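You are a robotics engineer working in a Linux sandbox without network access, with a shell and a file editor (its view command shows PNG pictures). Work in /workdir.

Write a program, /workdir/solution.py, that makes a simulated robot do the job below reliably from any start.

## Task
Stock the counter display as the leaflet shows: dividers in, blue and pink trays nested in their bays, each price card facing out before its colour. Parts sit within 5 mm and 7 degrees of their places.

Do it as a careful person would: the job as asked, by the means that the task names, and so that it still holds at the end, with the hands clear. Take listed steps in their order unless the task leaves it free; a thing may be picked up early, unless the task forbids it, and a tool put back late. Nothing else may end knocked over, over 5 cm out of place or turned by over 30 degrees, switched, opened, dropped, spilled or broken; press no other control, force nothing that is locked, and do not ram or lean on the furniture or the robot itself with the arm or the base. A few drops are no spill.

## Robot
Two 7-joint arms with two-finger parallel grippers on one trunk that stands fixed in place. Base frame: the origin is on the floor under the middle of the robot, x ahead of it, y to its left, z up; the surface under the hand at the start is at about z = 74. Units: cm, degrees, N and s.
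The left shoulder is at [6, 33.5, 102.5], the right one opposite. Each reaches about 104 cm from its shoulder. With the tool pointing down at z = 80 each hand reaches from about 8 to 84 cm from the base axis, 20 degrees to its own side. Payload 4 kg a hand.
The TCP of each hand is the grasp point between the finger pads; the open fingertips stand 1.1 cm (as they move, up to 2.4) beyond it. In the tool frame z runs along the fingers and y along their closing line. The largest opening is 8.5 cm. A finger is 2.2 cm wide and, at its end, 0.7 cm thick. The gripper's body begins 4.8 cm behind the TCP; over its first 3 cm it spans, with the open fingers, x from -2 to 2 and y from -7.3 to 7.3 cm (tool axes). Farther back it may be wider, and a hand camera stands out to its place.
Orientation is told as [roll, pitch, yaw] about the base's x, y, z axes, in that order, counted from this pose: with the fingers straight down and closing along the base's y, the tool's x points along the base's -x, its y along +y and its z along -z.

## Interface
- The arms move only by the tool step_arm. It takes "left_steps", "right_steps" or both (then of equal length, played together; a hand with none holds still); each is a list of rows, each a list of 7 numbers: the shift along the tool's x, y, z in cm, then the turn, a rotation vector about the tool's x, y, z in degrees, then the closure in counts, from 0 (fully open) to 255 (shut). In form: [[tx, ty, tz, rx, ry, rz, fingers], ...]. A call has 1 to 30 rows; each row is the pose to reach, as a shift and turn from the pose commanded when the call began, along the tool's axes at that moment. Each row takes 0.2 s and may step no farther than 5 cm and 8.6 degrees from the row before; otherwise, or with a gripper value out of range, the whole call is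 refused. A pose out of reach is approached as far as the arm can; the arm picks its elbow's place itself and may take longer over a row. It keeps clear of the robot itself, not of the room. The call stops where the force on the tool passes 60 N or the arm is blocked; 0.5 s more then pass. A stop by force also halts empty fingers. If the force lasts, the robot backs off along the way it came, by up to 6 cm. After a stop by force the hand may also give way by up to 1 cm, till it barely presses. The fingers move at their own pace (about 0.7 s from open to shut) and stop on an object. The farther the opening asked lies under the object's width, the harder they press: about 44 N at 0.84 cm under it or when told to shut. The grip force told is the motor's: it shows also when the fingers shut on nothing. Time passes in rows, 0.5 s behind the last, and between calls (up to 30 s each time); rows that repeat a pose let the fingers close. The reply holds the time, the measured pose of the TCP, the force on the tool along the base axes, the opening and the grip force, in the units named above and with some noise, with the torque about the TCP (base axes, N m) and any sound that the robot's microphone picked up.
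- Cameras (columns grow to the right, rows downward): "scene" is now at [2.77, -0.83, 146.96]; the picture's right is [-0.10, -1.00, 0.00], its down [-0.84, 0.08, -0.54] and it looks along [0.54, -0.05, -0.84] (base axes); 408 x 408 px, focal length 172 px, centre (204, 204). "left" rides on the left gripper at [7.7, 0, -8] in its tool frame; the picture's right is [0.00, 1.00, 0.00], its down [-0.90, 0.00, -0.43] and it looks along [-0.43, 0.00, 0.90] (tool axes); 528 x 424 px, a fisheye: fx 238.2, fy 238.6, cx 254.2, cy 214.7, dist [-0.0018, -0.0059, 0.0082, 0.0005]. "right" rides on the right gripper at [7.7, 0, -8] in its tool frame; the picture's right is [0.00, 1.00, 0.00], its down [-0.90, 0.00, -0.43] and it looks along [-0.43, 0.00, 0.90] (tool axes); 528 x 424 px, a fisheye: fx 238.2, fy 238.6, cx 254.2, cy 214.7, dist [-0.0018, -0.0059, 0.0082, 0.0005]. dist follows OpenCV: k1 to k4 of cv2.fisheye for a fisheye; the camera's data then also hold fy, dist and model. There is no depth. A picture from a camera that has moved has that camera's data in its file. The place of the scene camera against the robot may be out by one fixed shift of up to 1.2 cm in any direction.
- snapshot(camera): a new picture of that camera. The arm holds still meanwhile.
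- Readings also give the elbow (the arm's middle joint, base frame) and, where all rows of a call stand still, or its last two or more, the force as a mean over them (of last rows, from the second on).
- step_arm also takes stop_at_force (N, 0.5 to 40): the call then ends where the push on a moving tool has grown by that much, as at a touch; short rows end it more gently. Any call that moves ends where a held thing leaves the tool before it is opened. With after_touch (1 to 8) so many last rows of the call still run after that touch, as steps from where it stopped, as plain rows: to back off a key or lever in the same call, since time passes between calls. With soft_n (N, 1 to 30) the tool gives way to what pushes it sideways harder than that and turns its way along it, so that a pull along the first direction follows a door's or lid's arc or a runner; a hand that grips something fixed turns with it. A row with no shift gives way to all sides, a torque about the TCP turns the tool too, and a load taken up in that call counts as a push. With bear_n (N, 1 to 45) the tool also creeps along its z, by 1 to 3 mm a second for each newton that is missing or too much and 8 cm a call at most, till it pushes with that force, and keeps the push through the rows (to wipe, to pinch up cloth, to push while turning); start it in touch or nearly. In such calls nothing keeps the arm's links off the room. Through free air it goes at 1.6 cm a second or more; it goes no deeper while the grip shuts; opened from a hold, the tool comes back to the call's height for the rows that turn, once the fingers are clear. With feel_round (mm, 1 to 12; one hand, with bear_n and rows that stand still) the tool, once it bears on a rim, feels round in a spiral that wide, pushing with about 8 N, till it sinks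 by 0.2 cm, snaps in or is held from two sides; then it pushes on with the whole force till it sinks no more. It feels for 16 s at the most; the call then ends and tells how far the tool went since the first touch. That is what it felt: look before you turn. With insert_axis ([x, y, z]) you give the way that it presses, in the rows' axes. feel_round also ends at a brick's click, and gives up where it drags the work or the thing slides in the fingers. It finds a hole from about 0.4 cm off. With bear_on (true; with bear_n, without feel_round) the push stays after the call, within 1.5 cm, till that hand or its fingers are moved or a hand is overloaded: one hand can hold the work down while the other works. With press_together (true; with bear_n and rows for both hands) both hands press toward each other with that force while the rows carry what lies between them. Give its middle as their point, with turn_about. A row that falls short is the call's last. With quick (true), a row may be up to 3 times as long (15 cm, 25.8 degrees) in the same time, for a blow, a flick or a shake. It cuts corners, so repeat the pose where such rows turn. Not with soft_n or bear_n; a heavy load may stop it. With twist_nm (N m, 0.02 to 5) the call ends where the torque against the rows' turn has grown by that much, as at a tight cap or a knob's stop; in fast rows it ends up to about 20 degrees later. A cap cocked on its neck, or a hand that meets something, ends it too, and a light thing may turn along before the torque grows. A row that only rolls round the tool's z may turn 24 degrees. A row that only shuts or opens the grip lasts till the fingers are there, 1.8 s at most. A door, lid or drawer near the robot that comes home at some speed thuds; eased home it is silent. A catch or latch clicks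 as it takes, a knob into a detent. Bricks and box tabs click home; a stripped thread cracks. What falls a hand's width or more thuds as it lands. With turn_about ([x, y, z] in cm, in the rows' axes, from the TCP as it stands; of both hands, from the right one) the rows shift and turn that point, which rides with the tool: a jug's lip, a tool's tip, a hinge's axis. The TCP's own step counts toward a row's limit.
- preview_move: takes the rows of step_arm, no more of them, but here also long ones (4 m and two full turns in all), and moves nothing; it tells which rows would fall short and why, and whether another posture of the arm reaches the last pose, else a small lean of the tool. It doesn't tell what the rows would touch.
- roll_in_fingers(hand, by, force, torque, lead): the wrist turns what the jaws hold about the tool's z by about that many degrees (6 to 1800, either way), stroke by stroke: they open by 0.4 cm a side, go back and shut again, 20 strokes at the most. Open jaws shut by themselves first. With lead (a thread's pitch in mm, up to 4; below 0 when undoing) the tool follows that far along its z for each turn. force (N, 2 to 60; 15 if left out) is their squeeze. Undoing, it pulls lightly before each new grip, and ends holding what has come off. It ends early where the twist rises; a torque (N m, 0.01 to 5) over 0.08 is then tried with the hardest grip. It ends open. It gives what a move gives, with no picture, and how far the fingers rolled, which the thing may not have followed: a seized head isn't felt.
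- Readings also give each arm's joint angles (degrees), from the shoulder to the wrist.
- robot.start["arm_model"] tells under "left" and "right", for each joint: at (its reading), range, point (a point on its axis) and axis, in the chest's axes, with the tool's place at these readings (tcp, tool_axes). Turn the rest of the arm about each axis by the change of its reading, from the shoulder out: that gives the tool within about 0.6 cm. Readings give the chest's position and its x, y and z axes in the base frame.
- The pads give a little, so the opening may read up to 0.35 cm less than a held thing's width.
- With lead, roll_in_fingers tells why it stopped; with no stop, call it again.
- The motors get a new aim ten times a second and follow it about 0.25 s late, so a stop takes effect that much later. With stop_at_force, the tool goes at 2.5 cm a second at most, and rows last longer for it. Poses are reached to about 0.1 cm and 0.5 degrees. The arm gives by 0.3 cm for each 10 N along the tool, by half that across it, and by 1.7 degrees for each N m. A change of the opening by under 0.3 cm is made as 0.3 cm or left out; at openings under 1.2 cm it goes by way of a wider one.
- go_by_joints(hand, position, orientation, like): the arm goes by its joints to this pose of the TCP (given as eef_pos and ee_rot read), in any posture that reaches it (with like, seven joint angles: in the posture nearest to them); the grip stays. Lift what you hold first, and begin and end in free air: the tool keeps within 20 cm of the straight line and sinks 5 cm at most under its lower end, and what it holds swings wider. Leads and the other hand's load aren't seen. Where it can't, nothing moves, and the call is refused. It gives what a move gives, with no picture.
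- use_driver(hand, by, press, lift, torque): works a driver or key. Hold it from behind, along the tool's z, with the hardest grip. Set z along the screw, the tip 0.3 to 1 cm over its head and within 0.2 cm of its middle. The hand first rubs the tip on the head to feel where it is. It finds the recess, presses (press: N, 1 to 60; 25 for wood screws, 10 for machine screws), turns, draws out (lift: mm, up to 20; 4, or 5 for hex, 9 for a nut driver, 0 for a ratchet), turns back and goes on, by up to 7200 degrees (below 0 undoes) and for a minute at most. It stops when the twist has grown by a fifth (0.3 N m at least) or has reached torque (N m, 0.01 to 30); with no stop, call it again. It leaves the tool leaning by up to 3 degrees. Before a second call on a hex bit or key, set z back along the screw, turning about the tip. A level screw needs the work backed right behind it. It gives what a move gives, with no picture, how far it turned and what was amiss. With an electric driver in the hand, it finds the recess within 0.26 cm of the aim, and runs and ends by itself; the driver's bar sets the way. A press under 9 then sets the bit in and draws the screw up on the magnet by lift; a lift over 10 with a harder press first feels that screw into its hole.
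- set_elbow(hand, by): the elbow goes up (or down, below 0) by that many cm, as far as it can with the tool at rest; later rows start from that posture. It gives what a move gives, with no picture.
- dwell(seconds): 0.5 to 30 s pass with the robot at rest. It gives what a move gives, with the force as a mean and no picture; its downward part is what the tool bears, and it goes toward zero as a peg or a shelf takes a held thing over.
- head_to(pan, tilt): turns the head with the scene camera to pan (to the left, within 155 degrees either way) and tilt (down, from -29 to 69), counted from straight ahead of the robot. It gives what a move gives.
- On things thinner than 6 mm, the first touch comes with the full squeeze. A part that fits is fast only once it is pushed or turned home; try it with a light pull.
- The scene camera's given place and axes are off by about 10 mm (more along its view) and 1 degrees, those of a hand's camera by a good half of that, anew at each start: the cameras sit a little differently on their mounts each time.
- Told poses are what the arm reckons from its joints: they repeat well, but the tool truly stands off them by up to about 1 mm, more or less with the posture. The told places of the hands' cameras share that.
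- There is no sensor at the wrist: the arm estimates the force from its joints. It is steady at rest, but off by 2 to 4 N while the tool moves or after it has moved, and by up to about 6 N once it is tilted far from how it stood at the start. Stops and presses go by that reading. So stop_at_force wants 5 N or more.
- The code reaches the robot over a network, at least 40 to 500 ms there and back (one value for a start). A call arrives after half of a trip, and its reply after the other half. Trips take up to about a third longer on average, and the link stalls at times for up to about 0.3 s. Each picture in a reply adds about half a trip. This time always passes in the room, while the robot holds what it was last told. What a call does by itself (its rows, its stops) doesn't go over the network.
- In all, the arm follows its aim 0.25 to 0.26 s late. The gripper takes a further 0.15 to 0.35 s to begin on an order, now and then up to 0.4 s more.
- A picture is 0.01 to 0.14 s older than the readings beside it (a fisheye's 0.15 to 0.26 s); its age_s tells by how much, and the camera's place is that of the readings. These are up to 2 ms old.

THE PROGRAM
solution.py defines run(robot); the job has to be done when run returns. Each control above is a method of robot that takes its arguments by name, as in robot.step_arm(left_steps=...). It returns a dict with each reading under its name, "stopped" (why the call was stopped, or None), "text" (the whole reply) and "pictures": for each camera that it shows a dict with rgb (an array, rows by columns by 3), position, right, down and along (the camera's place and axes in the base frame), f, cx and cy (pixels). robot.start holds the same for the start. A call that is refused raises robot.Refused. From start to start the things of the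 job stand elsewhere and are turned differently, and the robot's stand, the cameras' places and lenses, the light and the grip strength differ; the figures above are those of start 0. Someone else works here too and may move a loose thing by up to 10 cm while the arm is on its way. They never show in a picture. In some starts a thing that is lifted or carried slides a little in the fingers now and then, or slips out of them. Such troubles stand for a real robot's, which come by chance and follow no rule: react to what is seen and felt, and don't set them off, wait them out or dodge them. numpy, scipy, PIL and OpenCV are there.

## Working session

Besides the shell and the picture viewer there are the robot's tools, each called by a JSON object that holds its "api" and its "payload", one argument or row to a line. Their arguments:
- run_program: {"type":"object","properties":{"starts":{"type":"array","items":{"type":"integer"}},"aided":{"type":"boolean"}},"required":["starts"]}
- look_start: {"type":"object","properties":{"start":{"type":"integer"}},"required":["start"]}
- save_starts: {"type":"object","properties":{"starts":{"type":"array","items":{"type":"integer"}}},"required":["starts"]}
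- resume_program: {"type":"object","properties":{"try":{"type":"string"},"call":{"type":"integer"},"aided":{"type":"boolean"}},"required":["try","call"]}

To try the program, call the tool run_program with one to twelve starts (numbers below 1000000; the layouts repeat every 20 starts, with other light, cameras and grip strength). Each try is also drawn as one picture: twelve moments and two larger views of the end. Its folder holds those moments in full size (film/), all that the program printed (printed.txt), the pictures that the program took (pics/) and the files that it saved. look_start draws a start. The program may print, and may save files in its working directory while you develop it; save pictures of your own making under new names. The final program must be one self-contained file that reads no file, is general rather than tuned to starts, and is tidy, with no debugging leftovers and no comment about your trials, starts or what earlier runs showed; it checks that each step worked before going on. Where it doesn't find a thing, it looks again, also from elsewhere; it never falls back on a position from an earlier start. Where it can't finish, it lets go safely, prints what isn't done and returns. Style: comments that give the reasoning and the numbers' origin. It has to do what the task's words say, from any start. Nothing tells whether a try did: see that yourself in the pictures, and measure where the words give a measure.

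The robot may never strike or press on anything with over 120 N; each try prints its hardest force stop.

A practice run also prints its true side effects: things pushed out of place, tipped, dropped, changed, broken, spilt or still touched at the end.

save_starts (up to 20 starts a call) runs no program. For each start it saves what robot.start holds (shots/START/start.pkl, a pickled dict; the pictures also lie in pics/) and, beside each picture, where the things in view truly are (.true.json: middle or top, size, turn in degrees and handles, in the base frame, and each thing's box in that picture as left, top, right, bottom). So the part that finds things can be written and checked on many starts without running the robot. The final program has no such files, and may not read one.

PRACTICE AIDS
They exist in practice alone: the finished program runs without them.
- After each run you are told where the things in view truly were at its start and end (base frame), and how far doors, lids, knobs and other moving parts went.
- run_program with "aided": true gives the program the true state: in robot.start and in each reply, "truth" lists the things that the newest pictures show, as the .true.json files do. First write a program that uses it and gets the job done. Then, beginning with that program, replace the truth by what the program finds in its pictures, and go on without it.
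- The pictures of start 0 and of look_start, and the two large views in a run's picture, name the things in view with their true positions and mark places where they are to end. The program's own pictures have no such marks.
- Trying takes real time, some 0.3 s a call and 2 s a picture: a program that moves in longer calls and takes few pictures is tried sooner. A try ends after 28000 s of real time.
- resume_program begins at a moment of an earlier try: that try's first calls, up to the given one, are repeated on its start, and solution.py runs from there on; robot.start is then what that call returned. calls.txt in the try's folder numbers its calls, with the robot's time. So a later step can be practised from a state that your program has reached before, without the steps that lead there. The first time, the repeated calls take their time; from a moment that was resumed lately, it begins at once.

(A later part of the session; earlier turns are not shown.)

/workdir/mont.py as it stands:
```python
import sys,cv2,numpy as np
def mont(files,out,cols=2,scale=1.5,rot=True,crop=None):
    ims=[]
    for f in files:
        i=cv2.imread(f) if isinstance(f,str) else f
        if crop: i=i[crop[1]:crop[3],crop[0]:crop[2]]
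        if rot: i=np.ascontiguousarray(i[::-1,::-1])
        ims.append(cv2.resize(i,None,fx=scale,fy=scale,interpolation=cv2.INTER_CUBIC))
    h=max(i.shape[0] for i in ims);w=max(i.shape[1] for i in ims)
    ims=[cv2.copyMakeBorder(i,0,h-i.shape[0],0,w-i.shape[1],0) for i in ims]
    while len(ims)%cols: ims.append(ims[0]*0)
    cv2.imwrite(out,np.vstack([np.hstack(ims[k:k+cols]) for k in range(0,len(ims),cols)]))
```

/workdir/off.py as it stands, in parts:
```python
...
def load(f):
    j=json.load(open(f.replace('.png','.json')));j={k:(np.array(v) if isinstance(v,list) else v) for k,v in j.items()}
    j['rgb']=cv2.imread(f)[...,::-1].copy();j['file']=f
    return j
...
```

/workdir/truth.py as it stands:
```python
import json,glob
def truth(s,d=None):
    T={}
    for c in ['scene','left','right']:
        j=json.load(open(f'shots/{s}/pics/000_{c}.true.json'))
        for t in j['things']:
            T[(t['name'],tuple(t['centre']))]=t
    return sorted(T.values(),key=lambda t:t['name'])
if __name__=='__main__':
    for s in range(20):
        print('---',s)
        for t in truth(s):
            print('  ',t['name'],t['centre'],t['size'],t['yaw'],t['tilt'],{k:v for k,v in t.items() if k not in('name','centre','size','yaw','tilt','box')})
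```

```bash
cd /workdir; python3 truth.py | cut -c1-130; cat shots/0/pics/000_scene.true.json | head -c 1500
```

```text
--- 0
   counter display [62.7, -7.0, 79.0] [29.0, 20.3, 10.0] -90.0 0 {'foot_top_z': [74.0, 84.0]}
   price card [82.5, -46.9, 77.1] [5.7, 0.2, 4.6] -88.0 0 {'foot_top_z': [74.8, 79.4]}
   price card [77.5, -47.0, 77.1] [5.7, 0.2, 4.6] -88.0 0 {'foot_top_z': [74.8, 79.4]}
   shelf divider [39.9, -13.1, 76.5] [18.9, 1.8, 5.0] -90.0 0 {'foot_top_z': [74.0, 79.0]}
   shelf divider [44.5, -5.4, 76.5] [18.9, 1.8, 5.0] -89.0 0 {'foot_top_z': [74.0, 79.0]}
   shelf divider [48.9, -2.7, 76.5] [18.9, 1.8, 5.0] -85.0 0 {'foot_top_z': [74.0, 79.0]}
   snack tray [70.6, 18.1, 75.9] [10.6, 15.6, 3.7] 92.0 0 {'foot_top_z': [74.0, 77.7]}
   snack tray [48.3, -47.3, 75.9] [10.6, 15.6, 3.7] 69.0 0 {'foot_top_z': [74.0, 77.7]}
   snack tray [53.1, 36.3, 75.9] [10.6, 15.6, 3.7] 124.0 0 {'foot_top_z': [74.0, 77.7]}
   snack tray [78.3, -30.6, 75.9] [10.6, 15.6, 3.7] -102.0 0 {'foot_top_z': [74.0, 77.7]}
   snack tray [50.0, 18.9, 75.9] [10.6, 15.6, 3.7] -101.0 0 {'foot_top_z': [74.0, 77.7]}
   snack tray [47.5, -30.8, 75.9] [10.6, 15.6, 3.7] -81.0 0 {'foot_top_z': [74.0, 77.7]}
   snack tray [79.6, 36.7, 75.9] [10.6, 15.6, 3.7] 91.0 0 {'foot_top_z': [74.0, 77.7]}
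--- 1
   counter display [57.7, -12.0, 79.0] [29.0, 20.3, 10.0] -90.0 0 {'foot_top_z': [74.0, 84.0]}
   leaflet [87.8, -16.2, 87.3] [42.0, 19.3, 26.5] -88.0 0 {'foot_top_z': [74.0, 100.5]}
   price card [65.2, -48.4, 77.1] [5.7, 0.2, 4.6] -68.0 0 {'foot_top_z': [74.8, 79.4]}
   price card [60.6, -50.2, 77.1] [5.7, 0.2, 4.6] -68.0 0 {'foot_top_z': [74.8, 79.4]}
   shelf divider [35.7, 8.4, 76.5] [18.9, 1.8, 5.0] 71.0 0 {'foot_top_z': [74.0, 79.0]}
   shelf divider [34.9, -18.3, 76.5] [18.9, 1.8, 5.0] -88.0 0 {'foot_top_z': [74.0, 79.0]}
   shelf divider [43.2, -18.8, 76.5] [18.9, 1.8, 5.0] 101.0 0 {'foot_top_z': [74.0, 79.0]}
   snack tray [73.6, 13.0, 75.9] [10.6, 15.6, 3.7] -83.0 0 {'foot_top_z': [74.0, 77.7]}
   snack tray [38.3, -54.7, 75.9] [10.6, 15.6, 3.7] 177.0 0 {'foot_top_z': [74.0, 77.7]}
   snack tray [49.5, 31.2, 75.9] [10.6, 15.6, 3.7] 104.0 0 {'foot_top_z': [74.0, 77.7]}
   snack tray [63.9, -34.7, 75.9] [10.6, 15.6, 3.7] -92.0 0 {'foot_top_z': [74.0, 77.7]}
   snack tray [50.0, 15.4, 75.9] [10.6, 15.6, 3.7] -82.0 0 {'foot_top_z': [74.0, 77.7]}
   snack tray [45.7, -37.5, 75.9] [10.6, 15.6, 3.7] -78.0 0 {'foot_top_z': [74.0, 77.7]}
   snack tray [76.6, 30.0, 75.9] [10.6, 15.6, 3.7] 60.0 0 {'foot_top_z': [74.0, 77.7]}
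   ticket block [62.9, -49.3, 75.0] [7.5, 7.7, 2.0] -68.0 0 {'foot_top_z': [74.0, 76.0]}
--- 2
   counter display [47.7, 3.0, 79.0] [29.0, 20.3, 10.0] -90.0 0 {'foot_top_z': [74.0, 84.0]}
   leaflet [78.4, 10.6, 87.3] [42.0, 19.3, 26.5] -97.0 0 {'foot_top_z': [74.0, 100.5]}
   price card [66.1, -34.3, 77.1] [5.7, 0.2, 4.6] -67.0 0 {'foot_top_z': [74.8, 79.4]}
   price card [61.5, -36.3, 77.1] [5.7, 0.2, 4.6] -67.0 0 {'foot_top_z': [74.8, 79.4]}
   shelf divider [25.4, 2.1, 76.5] [18.9, 1.8, 5.0] 90.0 0 {'foot_top_z': [74.0, 79.0]}
   shelf divider [29.6, 1.3, 76.5] [18.9, 1.8, 5.0] -88.0 0 {'foot_top_z': [74.0, 79.0]}
   shelf divider [34.1, 1.9, 76.5] [18.9, 1.8, 5.0] -92.0 0 {'foot_top_z': [74.0, 79.0]}
   snack tray [54.9, 25.4, 75.9] [10.6, 15.6, 3.7] -93.0 0 {'foot_top_z': [74.0, 77.7]}
   snack tray [41.6, -43.1, 75.9] [10.6, 15.6, 3.7] 178.0 0 {'foot_top_z': [74.0, 77.7]}
   snack tray [33.4, 45.8, 75.9] [10.6, 15.6, 3.7] 92.0 0 {'foot_top_z': [74.0, 77.7]}
   snack tray [61.5, -21.3, 75.9] [10.6, 15.6, 3.7] -81.0 0 {'foot_top_z': [74.0, 77.7]}
   snack tray [34.6, 28.1, 75.9] [10.6, 15.6, 3.7] -74.0 0 {'foot_top_z': [74.0, 77.7]}
   snack tray [33.6, -24.6, 75.9] [10.6, 15.6, 3.7] -76.0 0 {'foot_top_z': [74.0, 77.7]}
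   snack tray [59.6, 52.4, 75.9] [10.6, 15.6, 3.7] -66.0 0 {'foot_top_z': [74.0, 77.7]}
   ticket block [63.8, -35.3, 75.0] [7.5, 7.7, 2.0] -67.0 0 {'foot_top_z': [74.0, 76.0]}
--- 3
   counter display [47.7, -17.0, 79.0] [29.0, 20.3, 10.0] -90.0 0 {'foot_top_z': [74.0, 84.0]}
   price card [64.2, -55.7, 77.1] [5.7, 0.2, 4.6] -114.0 0 {'foot_top_z': [74.8, 79.4]}
   price card [59.6, -53.7, 77.1] [5.7, 0.2, 4.6] -114.0 0 {'foot_top_z': [74.8, 79.4]}
   shelf divider [21.8, -14.3, 76.5] [18.9, 1.8, 5.0] -90.0 0 {'foot_top_z': [74.0, 79.0]}
   shelf divider [25.7, -17.1, 76.5] [18.9, 1.8, 5.0] -87.0 0 {'foot_top_z': [74.0, 79.0]}
   shelf divider [32.7, -19.6, 76.5] [18.9, 1.8, 5.0] -85.0 0 {'foot_top_z': [74.0, 79.0]}
   snack tray [54.1, 7.8, 75.9] [10.6, 15.6, 3.7] -87.0 0 {'foot_top_z': [74.0, 77.7]}
   snack tray [32.4, -62.6, 75.9] [10.6, 15.6, 3.7] 9.0 0 {'foot_top_z': [74.0, 77.7]}
   snack tray [40.0, 31.3, 75.9] [10.6, 15.6, 3.7] -169.0 0 {'foot_top_z': [74.0, 77.7]}
   snack tray [54.2, -41.1, 75.9] [10.6, 15.6, 3.7] -89.0 0 {'foot_top_z': [74.0, 77.7]}
   snack tray [29.8, 6.8, 75.9] [10.6, 15.6, 3.7] -89.0 0 {'foot_top_z': [74.0, 77.7]}
   snack tray [32.3, -42.4, 75.9] [10.6, 15.6, 3.7] -70.0 0 {'foot_top_z': [74.0, 77.7]}
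   snack tray [71.9, 26.1, 75.9] [10.6, 15.6, 3.7] 154.0 0 {'foot_top_z': [74.0, 77.7]}
--- 4
   counter display [57.7, -2.0, 79.0] [29.0, 20.3, 10.0] -90.0 0 {'foot_top_z': [74.0, 84.0]}
   leaflet [86.5, 7.2, 87.3] [42.0, 19.3, 26.5] -90.0 0 {'foot_top_z': [74.0, 100.5]}
   price card [74.8, -41.2, 77.1] [5.7, 0.2, 4.6] -91.0 0 {'foot_top_z': [74.8, 79.4]}
   price card [69.8, -41.1, 77.1] [5.7, 0.2, 4.6] -91.0 0 {'foot_top_z': [74.8, 79.4]}
   shelf divider [31.2, -18.6, 76.5] [18.9, 1.8, 5.0] -91.0 0 {'foot_top_z': [74.0, 79.0]}
   shelf divider [36.8, 0.0, 76.5] [18.9, 1.8, 5.0] -84.0 0 {'foot_top_z': [74.0, 79.0]}
   shelf divider [43.1, -6.5, 76.5] [18.9, 1.8, 5.0] -79.0 0 {'foot_top_z': [74.0, 79.0]}
   snack tray [63.0, 24.5, 75.9] [10.6, 15.6, 3.7] -108.0 0 {'foot_top_z': [74.0, 77.7]}
   snack tray [51.1, -49.3, 75.9] [10.6, 15.6, 3.7] 100.0 0 {'foot_top_z': [74.0, 77.7]}
   snack tray [44.2, 43.1, 75.9] [10.6, 15.6, 3.7] 20.0 0 {'foot_top_z': [74.0, 77.7]}
   snack tray [64.3, -28.6, 75.9] [10.6, 15.6, 3.7] -90.0 0 {'foot_top_z': [74.0, 77.7]}
   snack tray [38.9, 22.3, 75.9] [10.6, 15.6, 3.7] -84.0 0 {'foot_top_z': [74.0, 77.7]}
   snack tray [43.6, -26.6, 75.9] [10.6, 15.6, 3.7] -95.0 0 {'foot_top_z': [74.0, 77.7]}
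   snack tray [73.0, 44.5, 75.9] [10.6, 15.6, 3.7] -174.0 0 {'foot_top_z': [74.0, 77.7]}
--- 5
   counter display [52.7, 3.0, 79.0] [29.0, 20.3, 10.0] -90.0 0 {'foot_top_z': [74.0, 84.0]}
   price card [71.1, -33.3, 77.1] [5.7, 0.2, 4.6] -66.0 0 {'foot_top_z': [74.8, 79.4]}
   price card [66.5, -35.3, 77.1] [5.7, 0.2, 4.6] -66.0 0 {'foot_top_z': [74.8, 79.4]}
   shelf divider [29.2, -0.1, 76.5] [18.9, 1.8, 5.0] 91.0 0 {'foot_top_z': [74.0, 79.0]}
   shelf divider [33.3, 0.5, 76.5] [18.9, 1.8, 5.0] -94.0 0 {'foot_top_z': [74.0, 79.0]}
   shelf divider [38.6, 5.2, 76.5] [18.9, 1.8, 5.0] -83.0 0 {'foot_top_z': [74.0, 79.0]}
   snack tray [65.1, 27.0, 75.9] [10.6, 15.6, 3.7] -89.0 0 {'foot_top_z': [74.0, 77.7]}
   snack tray [43.4, -43.8, 75.9] [10.6, 15.6, 3.7] 97.0 0 {'foot_top_z': [74.0, 77.7]}
   snack tray [37.2, 51.1, 75.9] [10.6, 15.6, 3.7] -21.0 0 {'foot_top_z': [74.0, 77.7]}
   snack tray [61.3, -21.0, 75.9] [10.6, 15.6, 3.7] -89.0 0 {'foot_top_z': [74.0, 77.7]}
   snack tray [40.5, 27.7, 75.9] [10.6, 15.6, 3.7] 86.0 0 {'foot_top_z': [74.0, 77.7]}
   snack tray [43.4, -19.3, 75.9] [10.6, 15.6, 3.7] 84.0 0 {'foot_top_z': [74.0, 77.7]}
   snack tray [72.0, 42.5, 75.9] [10.6, 15.6, 3.7] 172.0 0 {'foot_top_z': [74.0, 77.7]}
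--- 6
   counter display [62.7, 3.0, 79.0] [29.0, 20.3, 10.0] -90.0 0 {'foot_top_z': [74.0, 84.0]}
   price card [76.3, -38.1, 77.1] [5.7, 0.2, 4.6] -80.0 0 {'foot_top_z': [74.8, 79.4]}
   price card [71.3, -38.9, 77.1] [5.7, 0.2, 4.6] -80.0 0 {'foot_top_z': [74.8, 79.4]}
   shelf divider [38.5, 19.0, 76.5] [18.9, 1.8, 5.0] 92.0 0 {'foot_top_z': [74.0, 79.0]}
   shelf divider [43.4, -1.5, 76.5] [18.9, 1.8, 5.0] -83.0 0 {'foot_top_z': [74.0, 79.0]}
   shelf divider [49.3, 3.3, 76.5] [18.9, 1.8, 5.0] -86.0 0 {'foot_top_z': [74.0, 79.0]}
   snack tray [70.0, 27.1, 75.9] [10.6, 15.6, 3.7] -82.0 0 {'foot_top_z': [74.0, 77.7]}
   snack tray [56.2, -49.6, 75.9] [10.6, 15.6, 3.7] -96.0 0 {'foot_top_z': [74.0, 77.7]}
   snack tray [59.2, 46.4, 75.9] [10.6, 15.6, 3.7] -161.0 0 {'foot_top_z': [74.0, 77.7]}
   snack tray [71.5, -23.8, 75.9] [10.6, 15.6, 3.7] 105.0 0 {'foot_top_z': [74.0, 77.7]}
   snack tray [49.8, 25.2, 75.9] [10.6, 15.6, 3.7] -86.0 0 {'foot_top_z': [74.0, 77.7]}
   snack tray [51.7, -29.5, 75.9] [10.6, 15.6, 3.7] 158.0 0 {'foot_top_z': [74.0, 77.7]}
   snack tray [77.5, 47.3, 75.9] [10.6, 15.6, 3.7] 37.0 0 {'foot_top_z': [74.0, 77.7]}
--- 7
   counter display [47.7, -17.0, 79.0] [29.0, 20.3, 10.0] -90.0 0 {'foot_top_z': [74.0, 84.0]}
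   leaflet [79.5, -26.5, 87.3] [42.0, 19.3, 26.5] -89.0 0 {'foot_top_z': [74.0, 100.5]}
   price card [62.0, -56.1, 77.1] [5.7, 0.2, 4.6] -77.0 0 {'foot_top_z': [74.8, 79.4]}
   price card [57.1, -57.2, 77.1] [5.7, 0.2, 4.6] -77.0 0 {'foot_top_z': [74.8, 79.4]}
   shelf divider [22.2, -2.4, 76.5] [18.9, 1.8, 5.0] 75.0 0 {'foot_top_z': [74.0, 79.0]}
   shelf divider [28.7, -14.9, 76.5] [18.9, 1.8, 5.0] -89.0 0 {'foot_top_z': [74.0, 79.0]}
   shelf divider [34.2, -20.8, 76.5] [18.9, 1.8, 5.0] -92.0 0 {'foot_top_z': [74.0, 79.0]}
   snack tray [61.0, 6.0, 75.9] [10.6, 15.6, 3.7] -104.0 0 {'foot_top_z': [74.0, 77.7]}
   snack tray [42.5, -61.0, 75.9] [10.6, 15.6, 3.7] 81.0 0 {'foot_top_z': [74.0, 77.7]}
   snack tray [37.9, 23.3, 75.9] [10.6, 15.6, 3.7] 5.0 0 {'foot_top_z': [74.0, 77.7]}
   snack tray [50.0, -40.7, 75.9] [10.6, 15.6, 3.7] -79.0 0 {'foot_top_z': [74.0, 77.7]}
   snack tray [35.8, 5.7, 75.9] [10.6, 15.6, 3.7] -97.0 0 {'foot_top_z': [74.0, 77.7]}
   snack tray [31.1, -40.9, 75.9] [10.6, 15.6, 3.7] -90.0 0 {'foot_top_z': [74.0, 77.7]}
   snack tray [66.1, 25.2, 75.9] [10.6, 15.6, 3.7] -102.0 0 {'foot_top_z': [74.0, 77.7]}
   ticket block [59.5, -56.6, 75.0] [7.5, 7.7, 2.0] -77.0 0 {'foot_top_z': [74.0, 76.0]}
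--- 8
   counter display [47.7, -2.0, 79.0] [29.0, 20.3, 10.0] -90.0 0 {'foot_top_z': [74.0, 84.0]}
   leaflet [80.1, -3.9, 87.3] [42.0, 19.3, 26.5] -87.0 0 {'foot_top_z': [74.0, 100.5]}
   price card [54.6, -41.2, 77.1] [5.7, 0.2, 4.6] -86.0 0 {'foot_top_z': [74.8, 79.4]}
   price card [49.6, -41.6, 77.1] [5.7, 0.2, 4.6] -86.0 0 {'foot_top_z': [74.8, 79.4]}
   shelf divider [21.9, -7.8, 76.5] [18.9, 1.8, 5.0] 102.0 0 {'foot_top_z': [74.0, 79.0]}
   shelf divider [29.0, -3.7, 76.5] [18.9, 1.8, 5.0] -84.0 0 {'foot_top_z': [74.0, 79.0]}
   shelf divider [35.0, -0.6, 76.5] [18.9, 1.8, 5.0] -90.0 0 {'foot_top_z': [74.0, 79.0]}
   snack tray [56.9, 25.1, 75.9] [10.6, 15.6, 3.7] 135.0 0 {'foot_top_z': [74.0, 77.7]}
   snack tray [34.6, -49.6, 75.9] [10.6, 15.6, 3.7] 101.0 0 {'foot_top_z': [74.0, 77.7]}
   snack tray [37.0, 42.8, 75.9] [10.6, 15.6, 3.7] -87.0 0 {'foot_top_z': [74.0, 77.7]}
   snack tray [57.9, -26.8, 75.9] [10.6, 15.6, 3.7] -66.0 0 {'foot_top_z': [74.0, 77.7]}
   snack tray [37.5, 23.7, 75.9] [10.6, 15.6, 3.7] -93.0 0 {'foot_top_z': [74.0, 77.7]}
   snack tray [35.5, -29.6, 75.9] [10.6, 15.6, 3.7] -48.0 0 {'foot_top_z': [74.0, 77.7]}
   snack tray [60.8, 43.7, 75.9] [10.6, 15.6, 3.7] 78.0 0 {'foot_top_z': [74.0, 77.7]}
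--- 9
   counter display [62.7, -7.0, 79.0] [29.0, 20.3, 10.0] -90.0 0 {'foot_top_z': [74.0, 84.0]}
   price card [63.7, -47.4, 77.1] [5.7, 0.2, 4.6] -119.0 0 {'foot_top_z': [74.8, 79.4]}
   price card [59.4, -44.9, 77.1] [5.7, 0.2, 4.6] -119.0 0 {'foot_top_z': [74.8, 79.4]}
   shelf divider [38.9, -15.4, 76.5] [18.9, 1.8, 5.0] -93.0 0 {'foot_top_z': [74.0, 79.0]}
   shelf divider [44.7, -6.1, 76.5] [18.9, 1.8, 5.0] -93.0 0 {'foot_top_z': [74.0, 79.0]}
   shelf divider [49.0, -6.9, 76.5] [18.9, 1.8, 5.0] -92.0 0 {'foot_top_z': [74.0, 79.0]}
   snack tray [69.8, 19.7, 75.9] [10.6, 15.6, 3.7] 173.0 0 {'foot_top_z': [74.0, 77.7]}
   snack tray [45.3, -50.0, 75.9] [10.6, 15.6, 3.7] -27.0 0 {'foot_top_z': [74.0, 77.7]}
   snack tray [51.9, 39.7, 75.9] [10.6, 15.6, 3.7] 116.0 0 {'foot_top_z': [74.0, 77.7]}
   snack tray [72.9, -31.4, 75.9] [10.6, 15.6, 3.7] -96.0 0 {'foot_top_z': [74.0, 77.7]}
   snack tray [43.1, 16.5, 75.9] [10.6, 15.6, 3.7] -11.0 0 {'foot_top_z': [74.0, 77.7]}
   snack tray [51.3, -33.5, 75.9] [10.6, 15.6, 3.7] -88.0 0 {'foot_top_z': [74.0, 77.7]}
   snack tray [83.1, 41.5, 75.9] [10.6, 15.6, 3.7] 22.0 0 {'foot_top_z': [74.0, 77.7]}
   ticket block [61.6, -46.1, 75.0] [7.5, 7.7, 2.0] -119.0 0 {'foot_top_z': [74.0, 76.0]}
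--- 10
   counter display [57.7, -2.0, 79.0] [29.0, 20.3, 10.0] -90.0 0 {'foot_top_z': [74.0, 84.0]}
   price card [66.6, -41.9, 77.1] [5.7, 0.2, 4.6] -94.0 0 {'foot_top_z': [74.8, 79.4]}
   price card [61.7, -41.6, 77.1] [5.7, 0.2, 4.6] -94.0 0 {'foot_top_z': [74.8, 79.4]}
   shelf divider [32.5, -3.6, 76.5] [18.9, 1.8, 5.0] -77.0 0 {'foot_top_z': [74.0, 79.0]}
   shelf divider [39.2, 0.8, 76.5] [18.9, 1.8, 5.0] -88.0 0 {'foot_top_z': [74.0, 79.0]}
   shelf divider [44.0, 1.1, 76.5] [18.9, 1.8, 5.0] -87.0 0 {'foot_top_z': [74.0, 79.0]}
   snack tray [68.6, 22.3, 75.9] [10.6, 15.6, 3.7] -93.0 0 {'foot_top_z': [74.0, 77.7]}
   snack tray [48.3, -47.9, 75.9] [10.6, 15.6, 3.7] -53.0 0 {'foot_top_z': [74.0, 77.7]}
   snack tray [40.5, 44.9, 75.9] [10.6, 15.6, 3.7] -78.0 0 {'foot_top_z': [74.0, 77.7]}
   snack tray [65.2, -24.7, 75.9] [10.6, 15.6, 3.7] -90.0 0 {'foot_top_z': [74.0, 77.7]}
   snack tray [49.2, 24.2, 75.9] [10.6, 15.6, 3.7] -87.0 0 {'foot_top_z': [74.0, 77.7]}
   snack tray [45.8, -30.8, 75.9] [10.6, 15.6, 3.7] -96.0 0 {'foot_top_z': [74.0, 77.7]}
   snack tray [61.4, 41.9, 75.9] [10.6, 15.6, 3.7] 56.0 0 {'foot_top_z': [74.0, 77.7]}
--- 11
   counter display [52.7, -12.0, 79.0] [29.0, 20.3, 10.0] -90.0 0 {'foot_top_z': [74.0, 84.0]}
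   leaflet [82.2, 0.3, 87.3] [42.0, 19.3, 26.5] -91.0 0 {'foot_top_z': [74.0, 100.5]}
   price card [69.5, -51.8, 77.1] [5.7, 0.2, 4.6] -123.0 0 {'foot_top_z': [74.8, 79.4]}
   price card [65.3, -49.1, 77.1] [5.7, 0.2, 4.6] -123.0 0 {'foot_top_z': [74.8, 79.4]}
   shelf divider [28.2, -16.5, 76.5] [18.9, 1.8, 5.0] 95.0 0 {'foot_top_z': [74.0, 79.0]}
   shelf divider [34.1, -13.6, 76.5] [18.9, 1.8, 5.0] -83.0 0 {'foot_top_z': [74.0, 79.0]}
   shelf divider [38.6, -12.0, 76.5] [18.9, 1.8, 5.0] -90.0 0 {'foot_top_z': [74.0, 79.0]}
   snack tray [60.6, 12.8, 75.9] [10.6, 15.6, 3.7] -74.0 0 {'foot_top_z': [74.0, 77.7]}
   snack tray [41.3, -56.3, 75.9] [10.6, 15.6, 3.7] 96.0 0 {'foot_top_z': [74.0, 77.7]}
   snack tray [35.5, 34.0, 75.9] [10.6, 15.6, 3.7] 85.0 0 {'foot_top_z': [74.0, 77.7]}
   snack tray [75.5, -33.2, 75.9] [10.6, 15.6, 3.7] -104.0 0 {'foot_top_z': [74.0, 77.7]}
   snack tray [38.7, 15.2, 75.9] [10.6, 15.6, 3.7] -84.0 0 {'foot_top_z': [74.0, 77.7]}
   snack tray [36.9, -37.6, 75.9] [10.6, 15.6, 3.7] -117.0 0 {'foot_top_z': [74.0, 77.7]}
   snack tray [56.2, 31.1, 75.9] [10.6, 15.6, 3.7] 176.0 0 {'foot_top_z': [74.0, 77.7]}
--- 12
   counter display [57.7, -12.0, 79.0] [29.0, 20.3, 10.0] -90.0 0 {'foot_top_z': [74.0, 84.0]}
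   price card [68.4, -50.9, 77.1] [5.7, 0.2, 4.6] -103.0 0 {'foot_top_z': [74.8, 79.4]}
   price card [63.5, -49.7, 77.1] [5.7, 0.2, 4.6] -103.0 0 {'foot_top_z': [74.8, 79.4]}
   shelf divider [32.0, -8.5, 76.5] [18.9, 1.8, 5.0] -93.0 0 {'foot_top_z': [74.0, 79.0]}
   shelf divider [39.2, -8.0, 76.5] [18.9, 1.8, 5.0] -95.0 0 {'foot_top_z': [74.0, 79.0]}
   shelf divider [43.6, -12.0, 76.5] [18.9, 1.8, 5.0] -90.0 0 {'foot_top_z': [74.0, 79.0]}
   snack tray [74.7, 12.3, 75.9] [10.6, 15.6, 3.7] -77.0 0 {'foot_top_z': [74.0, 77.7]}
   snack tray [48.7, -60.5, 75.9] [10.6, 15.6, 3.7] 47.0 0 {'foot_top_z': [74.0, 77.7]}
   snack tray [47.3, 29.6, 75.9] [10.6, 15.6, 3.7] 19.0 0 {'foot_top_z': [74.0, 77.7]}
   snack tray [64.8, -37.0, 75.9] [10.6, 15.6, 3.7] 91.0 0 {'foot_top_z': [74.0, 77.7]}
   snack tray [51.6, 11.5, 75.9] [10.6, 15.6, 3.7] -73.0 0 {'foot_top_z': [74.0, 77.7]}
   snack tray [43.8, -34.2, 75.9] [10.6, 15.6, 3.7] -85.0 0 {'foot_top_z': [74.0, 77.7]}
   snack tray [74.0, 29.9, 75.9] [10.6, 15.6, 3.7] 82.0 0 {'foot_top_z': [74.0, 77.7]}
--- 13
   counter display [52.7, -2.0, 79.0] [29.0, 20.3, 10.0] -90.0 0 {'foot_top_z': [74.0, 84.0]}
   price card [67.1, -41.4, 77.1] [5.7, 0.2, 4.6] -105.0 0 {'foot_top_z': [74.8, 79.4]}
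   price card [62.3, -40.1, 77.1] [5.7, 0.2, 4.6] -105.0 0 {'foot_top_z': [74.8, 79.4]}
   shelf divider [29.7, -1.5, 76.5] [18.9, 1.8, 5.0] -85.0 0 {'foot_top_z': [74.0, 79.0]}
   shelf divider [37.8, -1.9, 76.5] [18.9, 1.8, 5.0] -104.0 0 {'foot_top_z': [74.0, 79.0]}
   shelf divider [70.0, 2.4, 76.5] [18.9, 1.8, 5.0] 72.0 0 {'foot_top_z': [74.0, 79.0]}
   snack tray [60.1, 25.0, 75.9] [10.6, 15.6, 3.7] -85.0 0 {'foot_top_z': [74.0, 77.7]}
   snack tray [41.3, -44.4, 75.9] [10.6, 15.6, 3.7] -138.0 0 {'foot_top_z': [74.0, 77.7]}
   snack tray [34.9, 46.3, 75.9] [10.6, 15.6, 3.7] -51.0 0 {'foot_top_z': [74.0, 77.7]}
   snack tray [64.4, -25.2, 75.9] [10.6, 15.6, 3.7] -93.0 0 {'foot_top_z': [74.0, 77.7]}
   snack tray [32.7, 20.5, 75.9] [10.6, 15.6, 3.7] 176.0 0 {'foot_top_z': [74.0, 77.7]}
   snack tray [32.6, -23.1, 75.9] [10.6, 15.6, 3.7] 15.0 0 {'foot_top_z': [74.0, 77.7]}
   snack tray [57.8, 42.9, 75.9] [10.6, 15.6, 3.7] 105.0 0 {'foot_top_z': [74.0, 77.7]}
--- 14
   counter display [57.7, -12.0, 79.0] [29.0, 20.3, 10.0] -90.0 0 {'foot_top_z': [74.0, 84.0]}
   leaflet [87.8, -6.0, 87.3] [42.0, 19.3, 26.5] -80.0 0 {'foot_top_z': [74.0, 100.5]}
   price card [69.3, -51.7, 77.1] [5.7, 0.2, 4.6] -106.0 0 {'foot_top_z': [74.8, 79.4]}
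   price card [64.5, -50.3, 77.1] [5.7, 0.2, 4.6] -106.0 0 {'foot_top_z': [74.8, 79.4]}
   shelf divider [33.3, -16.2, 76.5] [18.9, 1.8, 5.0] -96.0 0 {'foot_top_z': [74.0, 79.0]}
   shelf divider [38.8, -8.1, 76.5] [18.9, 1.8, 5.0] -95.0 0 {'foot_top_z': [74.0, 79.0]}
   shelf divider [44.0, -12.7, 76.5] [18.9, 1.8, 5.0] -94.0 0 {'foot_top_z': [74.0, 79.0]}
   snack tray [64.4, 12.1, 75.9] [10.6, 15.6, 3.7] -91.0 0 {'foot_top_z': [74.0, 77.7]}
   snack tray [47.6, -53.9, 75.9] [10.6, 15.6, 3.7] 19.0 0 {'foot_top_z': [74.0, 77.7]}
   snack tray [40.5, 28.3, 75.9] [10.6, 15.6, 3.7] -85.0 0 {'foot_top_z': [74.0, 77.7]}
   snack tray [70.3, -37.7, 75.9] [10.6, 15.6, 3.7] -83.0 0 {'foot_top_z': [74.0, 77.7]}
   snack tray [45.9, 11.5, 75.9] [10.6, 15.6, 3.7] -88.0 0 {'foot_top_z': [74.0, 77.7]}
   snack tray [46.5, -36.0, 75.9] [10.6, 15.6, 3.7] -104.0 0 {'foot_top_z': [74.0, 77.7]}
   snack tray [59.9, 30.4, 75.9] [10.6, 15.6, 3.7] -130.0 0 {'foot_top_z': [74.0, 77.7]}
   ticket block [66.9, -51.0, 75.0] [7.5, 7.7, 2.0] -106.0 0 {'foot_top_z': [74.0, 76.0]}
--- 15
   counter display [52.7, -7.0, 79.0] [29.0, 20.3, 10.0] -90.0 0 {'foot_top_z': [74.0, 84.0]}
   price card [59.9, -41.4, 77.1] [5.7, 0.2, 4.6] -84.0 0 {'foot_top_z': [74.8, 79.4]}
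   price card [54.9, -41.9, 77.1] [5.7, 0.2, 4.6] -84.0 0 {'foot_top_z': [74.8, 79.4]}
   shelf divider [28.9, -17.0, 76.5] [18.9, 1.8, 5.0] 82.0 0 {'foot_top_z': [74.0, 79.0]}
   shelf divider [33.8, -7.0, 76.5] [18.9, 1.8, 5.0] -90.0 0 {'foot_top_z': [74.0, 79.0]}
   shelf divider [38.3, -11.4, 76.5] [18.9, 1.8, 5.0] 94.0 0 {'foot_top_z': [74.0, 79.0]}
   snack tray [64.6, 17.1, 75.9] [10.6, 15.6, 3.7] -105.0 0 {'foot_top_z': [74.0, 77.7]}
   snack tray [41.1, -49.2, 75.9] [10.6, 15.6, 3.7] 1.0 0 {'foot_top_z': [74.0, 77.7]}
   snack tray [41.2, 35.2, 75.9] [10.6, 15.6, 3.7] 75.0 0 {'foot_top_z': [74.0, 77.7]}
   snack tray [72.3, -36.8, 75.9] [10.6, 15.6, 3.7] -17.0 0 {'foot_top_z': [74.0, 77.7]}
   snack tray [39.4, 17.8, 75.9] [10.6, 15.6, 3.7] -64.0 0 {'foot_top_z': [74.0, 77.7]}
   snack tray [41.6, -30.1, 75.9] [10.6, 15.6, 3.7] -87.0 0 {'foot_top_z': [74.0, 77.7]}
   snack tray [68.5, 36.4, 75.9] [10.6, 15.6, 3.7] -143.0 0 {'foot_top_z': [74.0, 77.7]}
   ticket block [57.4, -41.7, 75.0] [7.5, 7.7, 2.0] -84.0 0 {'foot_top_z': [74.0, 76.0]}
--- 16
   counter display [57.7, -12.0, 79.0] [29.0, 20.3, 10.0] -90.0 0 {'foot_top_z': [74.0, 84.0]}
   price card [72.8, -51.7, 77.1] [5.7, 0.2, 4.6] -101.0 0 {'foot_top_z': [74.8, 79.4]}
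   price card [67.9, -50.7, 77.1] [5.7, 0.2, 4.6] -101.0 0 {'foot_top_z': [74.8, 79.4]}
   shelf divider [33.1, -32.8, 76.5] [18.9, 1.8, 5.0] 77.0 0 {'foot_top_z': [74.0, 79.0]}
   shelf divider [36.0, -8.6, 76.5] [18.9, 1.8, 5.0] -68.0 0 {'foot_top_z': [74.0, 79.0]}
   shelf divider [43.9, -11.8, 76.5] [18.9, 1.8, 5.0] -88.0 0 {'foot_top_z': [74.0, 79.0]}
   snack tray [57.9, 13.6, 75.9] [10.6, 15.6, 3.7] -69.0 0 {'foot_top_z': [74.0, 77.7]}
   snack tray [52.9, -58.1, 75.9] [10.6, 15.6, 3.7] 151.0 0 {'foot_top_z': [74.0, 77.7]}
   snack tray [49.9, 35.5, 75.9] [10.6, 15.6, 3.7] 120.0 0 {'foot_top_z': [74.0, 77.7]}
   snack tray [67.7, -36.2, 75.9] [10.6, 15.6, 3.7] -73.0 0 {'foot_top_z': [74.0, 77.7]}
   snack tray [38.6, 11.3, 75.9] [10.6, 15.6, 3.7] 88.0 0 {'foot_top_z': [74.0, 77.7]}
   snack tray [47.6, -39.9, 75.9] [10.6, 15.6, 3.7] -103.0 0 {'foot_top_z': [74.0, 77.7]}
   snack tray [74.6, 32.6, 75.9] [10.6, 15.6, 3.7] 8.0 0 {'foot_top_z': [74.0, 77.7]}
--- 17
   counter display [47.7, -7.0, 79.0] [29.0, 20.3, 10.0] -90.0 0 {'foot_top_z': [74.0, 84.0]}
   leaflet [77.4, -19.0, 87.3] [42.0, 19.3, 26.5] -93.0 0 {'foot_top_z': [74.0, 100.5]}
   price card [56.3, -46.3, 77.1] [5.7, 0.2, 4.6] -128.0 0 {'foot_top_z': [74.8, 79.4]}
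   price card [52.3, -43.2, 77.1] [5.7, 0.2, 4.6] -128.0 0 {'foot_top_z': [74.8, 79.4]}
   shelf divider [23.5, -1.6, 76.5] [18.9, 1.8, 5.0] -90.0 0 {'foot_top_z': [74.0, 79.0]}
   shelf divider [30.4, -9.5, 76.5] [18.9, 1.8, 5.0] -107.0 0 {'foot_top_z': [74.0, 79.0]}
   shelf divider [23.8, 20.3, 76.5] [18.9, 1.8, 5.0] 101.0 0 {'foot_top_z': [74.0, 79.0]}
   snack tray [59.5, 20.6, 75.9] [10.6, 15.6, 3.7] -78.0 0 {'foot_top_z': [74.0, 77.7]}
   snack tray [39.6, -53.8, 75.9] [10.6, 15.6, 3.7] 164.0 0 {'foot_top_z': [74.0, 77.7]}
   snack tray [38.8, 35.7, 75.9] [10.6, 15.6, 3.7] 159.0 0 {'foot_top_z': [74.0, 77.7]}
   snack tray [54.8, -31.2, 75.9] [10.6, 15.6, 3.7] -87.0 0 {'foot_top_z': [74.0, 77.7]}
   snack tray [36.7, 17.4, 75.9] [10.6, 15.6, 3.7] -93.0 0 {'foot_top_z': [74.0, 77.7]}
   snack tray [36.0, -30.8, 75.9] [10.6, 15.6, 3.7] -103.0 0 {'foot_top_z': [74.0, 77.7]}
   snack tray [63.8, 39.0, 75.9] [10.6, 15.6, 3.7] -15.0 0 {'foot_top_z': [74.0, 77.7]}
   ticket block [54.3, -44.8, 75.0] [7.5, 7.7, 2.0] -128.0 0 {'foot_top_z': [74.0, 76.0]}
--- 18
   counter display [62.7, -12.0, 79.0] [29.0, 20.3, 10.0] -90.0 0 {'foot_top_z': [74.0, 84.0]}
   price card [70.0, -49.8, 77.1] [5.7, 0.2, 4.6] -70.0 0 {'foot_top_z': [74.8, 79.4]}
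   price card [65.3, -51.6, 77.1] [5.7, 0.2, 4.6] -70.0 0 {'foot_top_z': [74.8, 79.4]}
   shelf divider [38.9, -12.7, 76.5] [18.9, 1.8, 5.0] -89.0 0 {'foot_top_z': [74.0, 79.0]}
   shelf divider [45.0, -14.6, 76.5] [18.9, 1.8, 5.0] -90.0 0 {'foot_top_z': [74.0, 79.0]}
   shelf divider [49.0, -10.2, 76.5] [18.9, 1.8, 5.0] -93.0 0 {'foot_top_z': [74.0, 79.0]}
   snack tray [70.2, 11.9, 75.9] [10.6, 15.6, 3.7] -85.0 0 {'foot_top_z': [74.0, 77.7]}
   snack tray [51.5, -59.7, 75.9] [10.6, 15.6, 3.7] -127.0 0 {'foot_top_z': [74.0, 77.7]}
   snack tray [47.1, 31.5, 75.9] [10.6, 15.6, 3.7] 48.0 0 {'foot_top_z': [74.0, 77.7]}
   snack tray [69.3, -35.8, 75.9] [10.6, 15.6, 3.7] -96.0 0 {'foot_top_z': [74.0, 77.7]}
   snack tray [48.4, 11.8, 75.9] [10.6, 15.6, 3.7] -77.0 0 {'foot_top_z': [74.0, 77.7]}
   snack tray [50.1, -40.0, 75.9] [10.6, 15.6, 3.7] -10.0 0 {'foot_top_z': [74.0, 77.7]}
   snack tray [73.6, 33.1, 75.9] [10.6, 15.6, 3.7] 29.0 0 {'foot_top_z': [74.0, 77.7]}
   ticket block [67.6, -50.7, 75.0] [7.5, 7.7, 2.0] -70.0 0 {'foot_top_z': [74.0, 76.0]}
--- 19
   counter display [47.7, -12.0, 79.0] [29.0, 20.3, 10.0] -90.0 0 {'foot_top_z': [74.0, 84.0]}
   leaflet [74.7, -4.4, 87.3] [42.0, 19.3, 26.5] -82.0 0 {'foot_top_z': [74.0, 100.5]}
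   price card [53.4, -53.3, 77.1] [5.7, 0.2, 4.6] -77.0 0 {'foot_top_z': [74.8, 79.4]}
   price card [48.5, -54.5, 77.1] [5.7, 0.2, 4.6] -77.0 0 {'foot_top_z': [74.8, 79.4]}
   shelf divider [23.2, -21.1, 76.5] [18.9, 1.8, 5.0] 91.0 0 {'foot_top_z': [74.0, 79.0]}
   shelf divider [27.6, -8.2, 76.5] [18.9, 1.8, 5.0] -85.0 0 {'foot_top_z': [74.0, 79.0]}
   shelf divider [33.7, -8.9, 76.5] [18.9, 1.8, 5.0] -80.0 0 {'foot_top_z': [74.0, 79.0]}
   snack tray [53.3, 13.2, 75.9] [10.6, 15.6, 3.7] 168.0 0 {'foot_top_z': [74.0, 77.7]}
   snack tray [31.1, -61.9, 75.9] [10.6, 15.6, 3.7] -32.0 0 {'foot_top_z': [74.0, 77.7]}
   snack tray [31.3, 36.0, 75.9] [10.6, 15.6, 3.7] 58.0 0 {'foot_top_z': [74.0, 77.7]}
   snack tray [54.8, -36.8, 75.9] [10.6, 15.6, 3.7] -100.0 0 {'foot_top_z': [74.0, 77.7]}
   snack tray [32.3, 16.6, 75.9] [10.6, 15.6, 3.7] -174.0 0 {'foot_top_z': [74.0, 77.7]}
   snack tray [35.9, -40.5, 75.9] [10.6, 15.6, 3.7] -93.0 0 {'foot_top_z': [74.0, 77.7]}
   snack tray [54.2, 36.6, 75.9] [10.6, 15.6, 3.7] -76.0 0 {'foot_top_z': [74.0, 77.7]}
   ticket block [50.9, -53.9, 75.0] [7.5, 7.7, 2.0] -77.0 0 {'foot_top_z': [74.0, 76.0]}
{"time_s": 0.0, "things": [{"name": "shelf divider", "centre": [39.9, -13.1, 76.5], "size": [18.9, 1.8, 5.0], "yaw": -90.0, "tilt": 0, "foot_top_z": [74.0, 79.0], "box": [201, 217, 241, 226]}, {"name": "shelf divider", "centre": [44.5, -5.4, 76.5], "size": [18.9, 1.8, 5.0], "yaw": -89.0, "tilt": 0, "foot_top_z": [74.0, 79.0], "box": [185, 210, 223, 220]}, {"name": "shelf divider", "centre": [48.9, -2.7, 76.5], "size": [18.9, 1.8, 5.0], "yaw": -85.0, "tilt": 0, "foot_top_z": [74.0, 79.0], "box": [179, 201, 216, 213]}, {"name": "snack tray", "centre": [70.6, 18.1, 75.9], "size": [10.6, 15.6, 3.7], "yaw": 92.0, "tilt": 0, "foot_top_z": [74.0,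 77.7], "box": [148, 166, 168, 189]}, {"name": "snack tray", "centre": [48.3, -47.3, 75.9], "size": [10.6, 15.6, 3.7], "yaw": 69.0, "tilt": 0, "foot_top_z": [74.0, 77.7], "box": [273, 186, 296, 215]}, {"name": "snack tray", "centre": [53.1, 36.3, 75.9], "size": [10.6, 15.6, 3.7], "yaw": 124.0, "tilt": 0, "foot_top_z": [74.0, 77.7], "box": [104, 191, 136, 222]}, {"name": "snack tray", "centre": [78.3, -30.6, 75.9], "size": [10.6, 15.6, 3.7], "yaw": -102.0, "tilt": 0, "foot_top_z": [74.0, 77.7], "box": [231, 153, 249, 173]}, {"name": "snack tray", "centre": [50.0, 18.9, 75.9], "size": [10.6, 15.6, 3.7], "yaw": -101.0, "tilt": 0, "foot_top_z": [74.0, 77.7], "box": [140, 194, 168, 222]}, {"name": "snack tray", "centre": [47.5, -30.8, 75.9], "size": [10.6, 15.6, 3.7], "yaw": -81.0, "tilt": 0, "foot_top_z": [74.0, 77.7], "box": [238, 190, 270, 219
```

```bash
cd /workdir; python3 -c "
from mont import mont
mont([f'shots/{s}/pics/000_scene.png' for s in range(20)],'v/a.png',5,1,rot=False)
import pickle
s=pickle.load(open('shots/0/start.pkl','rb'));print(s.keys());print(s['arm_model'])
"
```

```text
dict_keys(['stopped', 'text', 'time', 'left_eef_pos', 'left_ee_rot', 'left_contact_force', 'left_moment', 'left_opening', 'left_gripper_force', 'left_joint angles', 'left_elbow', 'right_eef_pos', 'right_ee_rot', 'right_contact_force', 'right_moment', 'right_opening', 'right_gripper_force', 'right_joint angles', 'right_elbow', 'chest position', 'chest axes', 'head pan, tilt', 'pictures', 'arm_model'])
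{'left': {'at': [3.24, 14.75, -27.63, 82.74, 6.81, 84.21, 149.17], 'range': [[-175.0, 175.0], [-126.0, 126.0], [-175.0, 175.0], [2.0, 145.0], [-175.0, 175.0], [-117.0, 117.0], [-175.0, 175.0]], 'point': [[6.0, 33.0, -12.84], [6.03, 33.54, 0.0], [11.41, 33.87, 20.35], [16.44, 33.02, 40.77], [33.94, 21.86, 38.72], [42.98, 16.45, 37.65], [42.96, 16.44, 20.9]], 'axis': [[0.0, 0.0, -1.0], [0.0566, 0.9984, 0.0], [0.2541, -0.0144, 0.9671], [0.4978, 0.8592, -0.118], [0.8547, -0.5091, -0.1015], [0.5118, 0.8591, 0.0], [-0.0006, 0.0003, -1.0]], 'slides': [False, False, False, False, False, False, False], 'tcp': [42.96, 16.45, 6.7], 'tool_axes': [[-1.0, -0.0007, 0.0006], [-0.0007, 1.0, 0.0003], [-0.0006, 0.0003, -1.0]]}, 'right': {'at': [-1.01, 20.18, -40.04, 82.65, 13.01, 81.86, 140.84], 'range': [[-175.0, 175.0], [-126.0, 126.0], [-175.0, 175.0], [2.0, 145.0], [-175.0, 175.0], [-117.0, 117.0], [-175.0, 175.0]], 'point': [[6.0, -33.0, -12.84], [5.99, -33.54, 0.0], [13.23, -34.3, 19.75], [20.11, -33.94, 39.64], [35.74, -20.42, 36.82], [43.87, -13.79, 35.32], [43.86, -13.8, 18.57]], 'axis': [[0.0, 0.0, 1.0], [0.0177, 0.9998, 0.0], [-0.3449, 0.0061, -0.9386], [-0.5902, 0.7761, 0.2219], [-0.768, -0.6246, 0.1419], [-0.6311, 0.7757, -0.001], [-0.0004, 0.0009, 1.0]], 'slides': [False, False, False, False, False, False, False], 'tcp': [43.87, -13.81, 4.37], 'tool_axes': [[-1.0, 0.0005, -0.0004], [0.0005, 1.0, -0.0009], [0.0004, -0.0009, -1.0]]}}
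```

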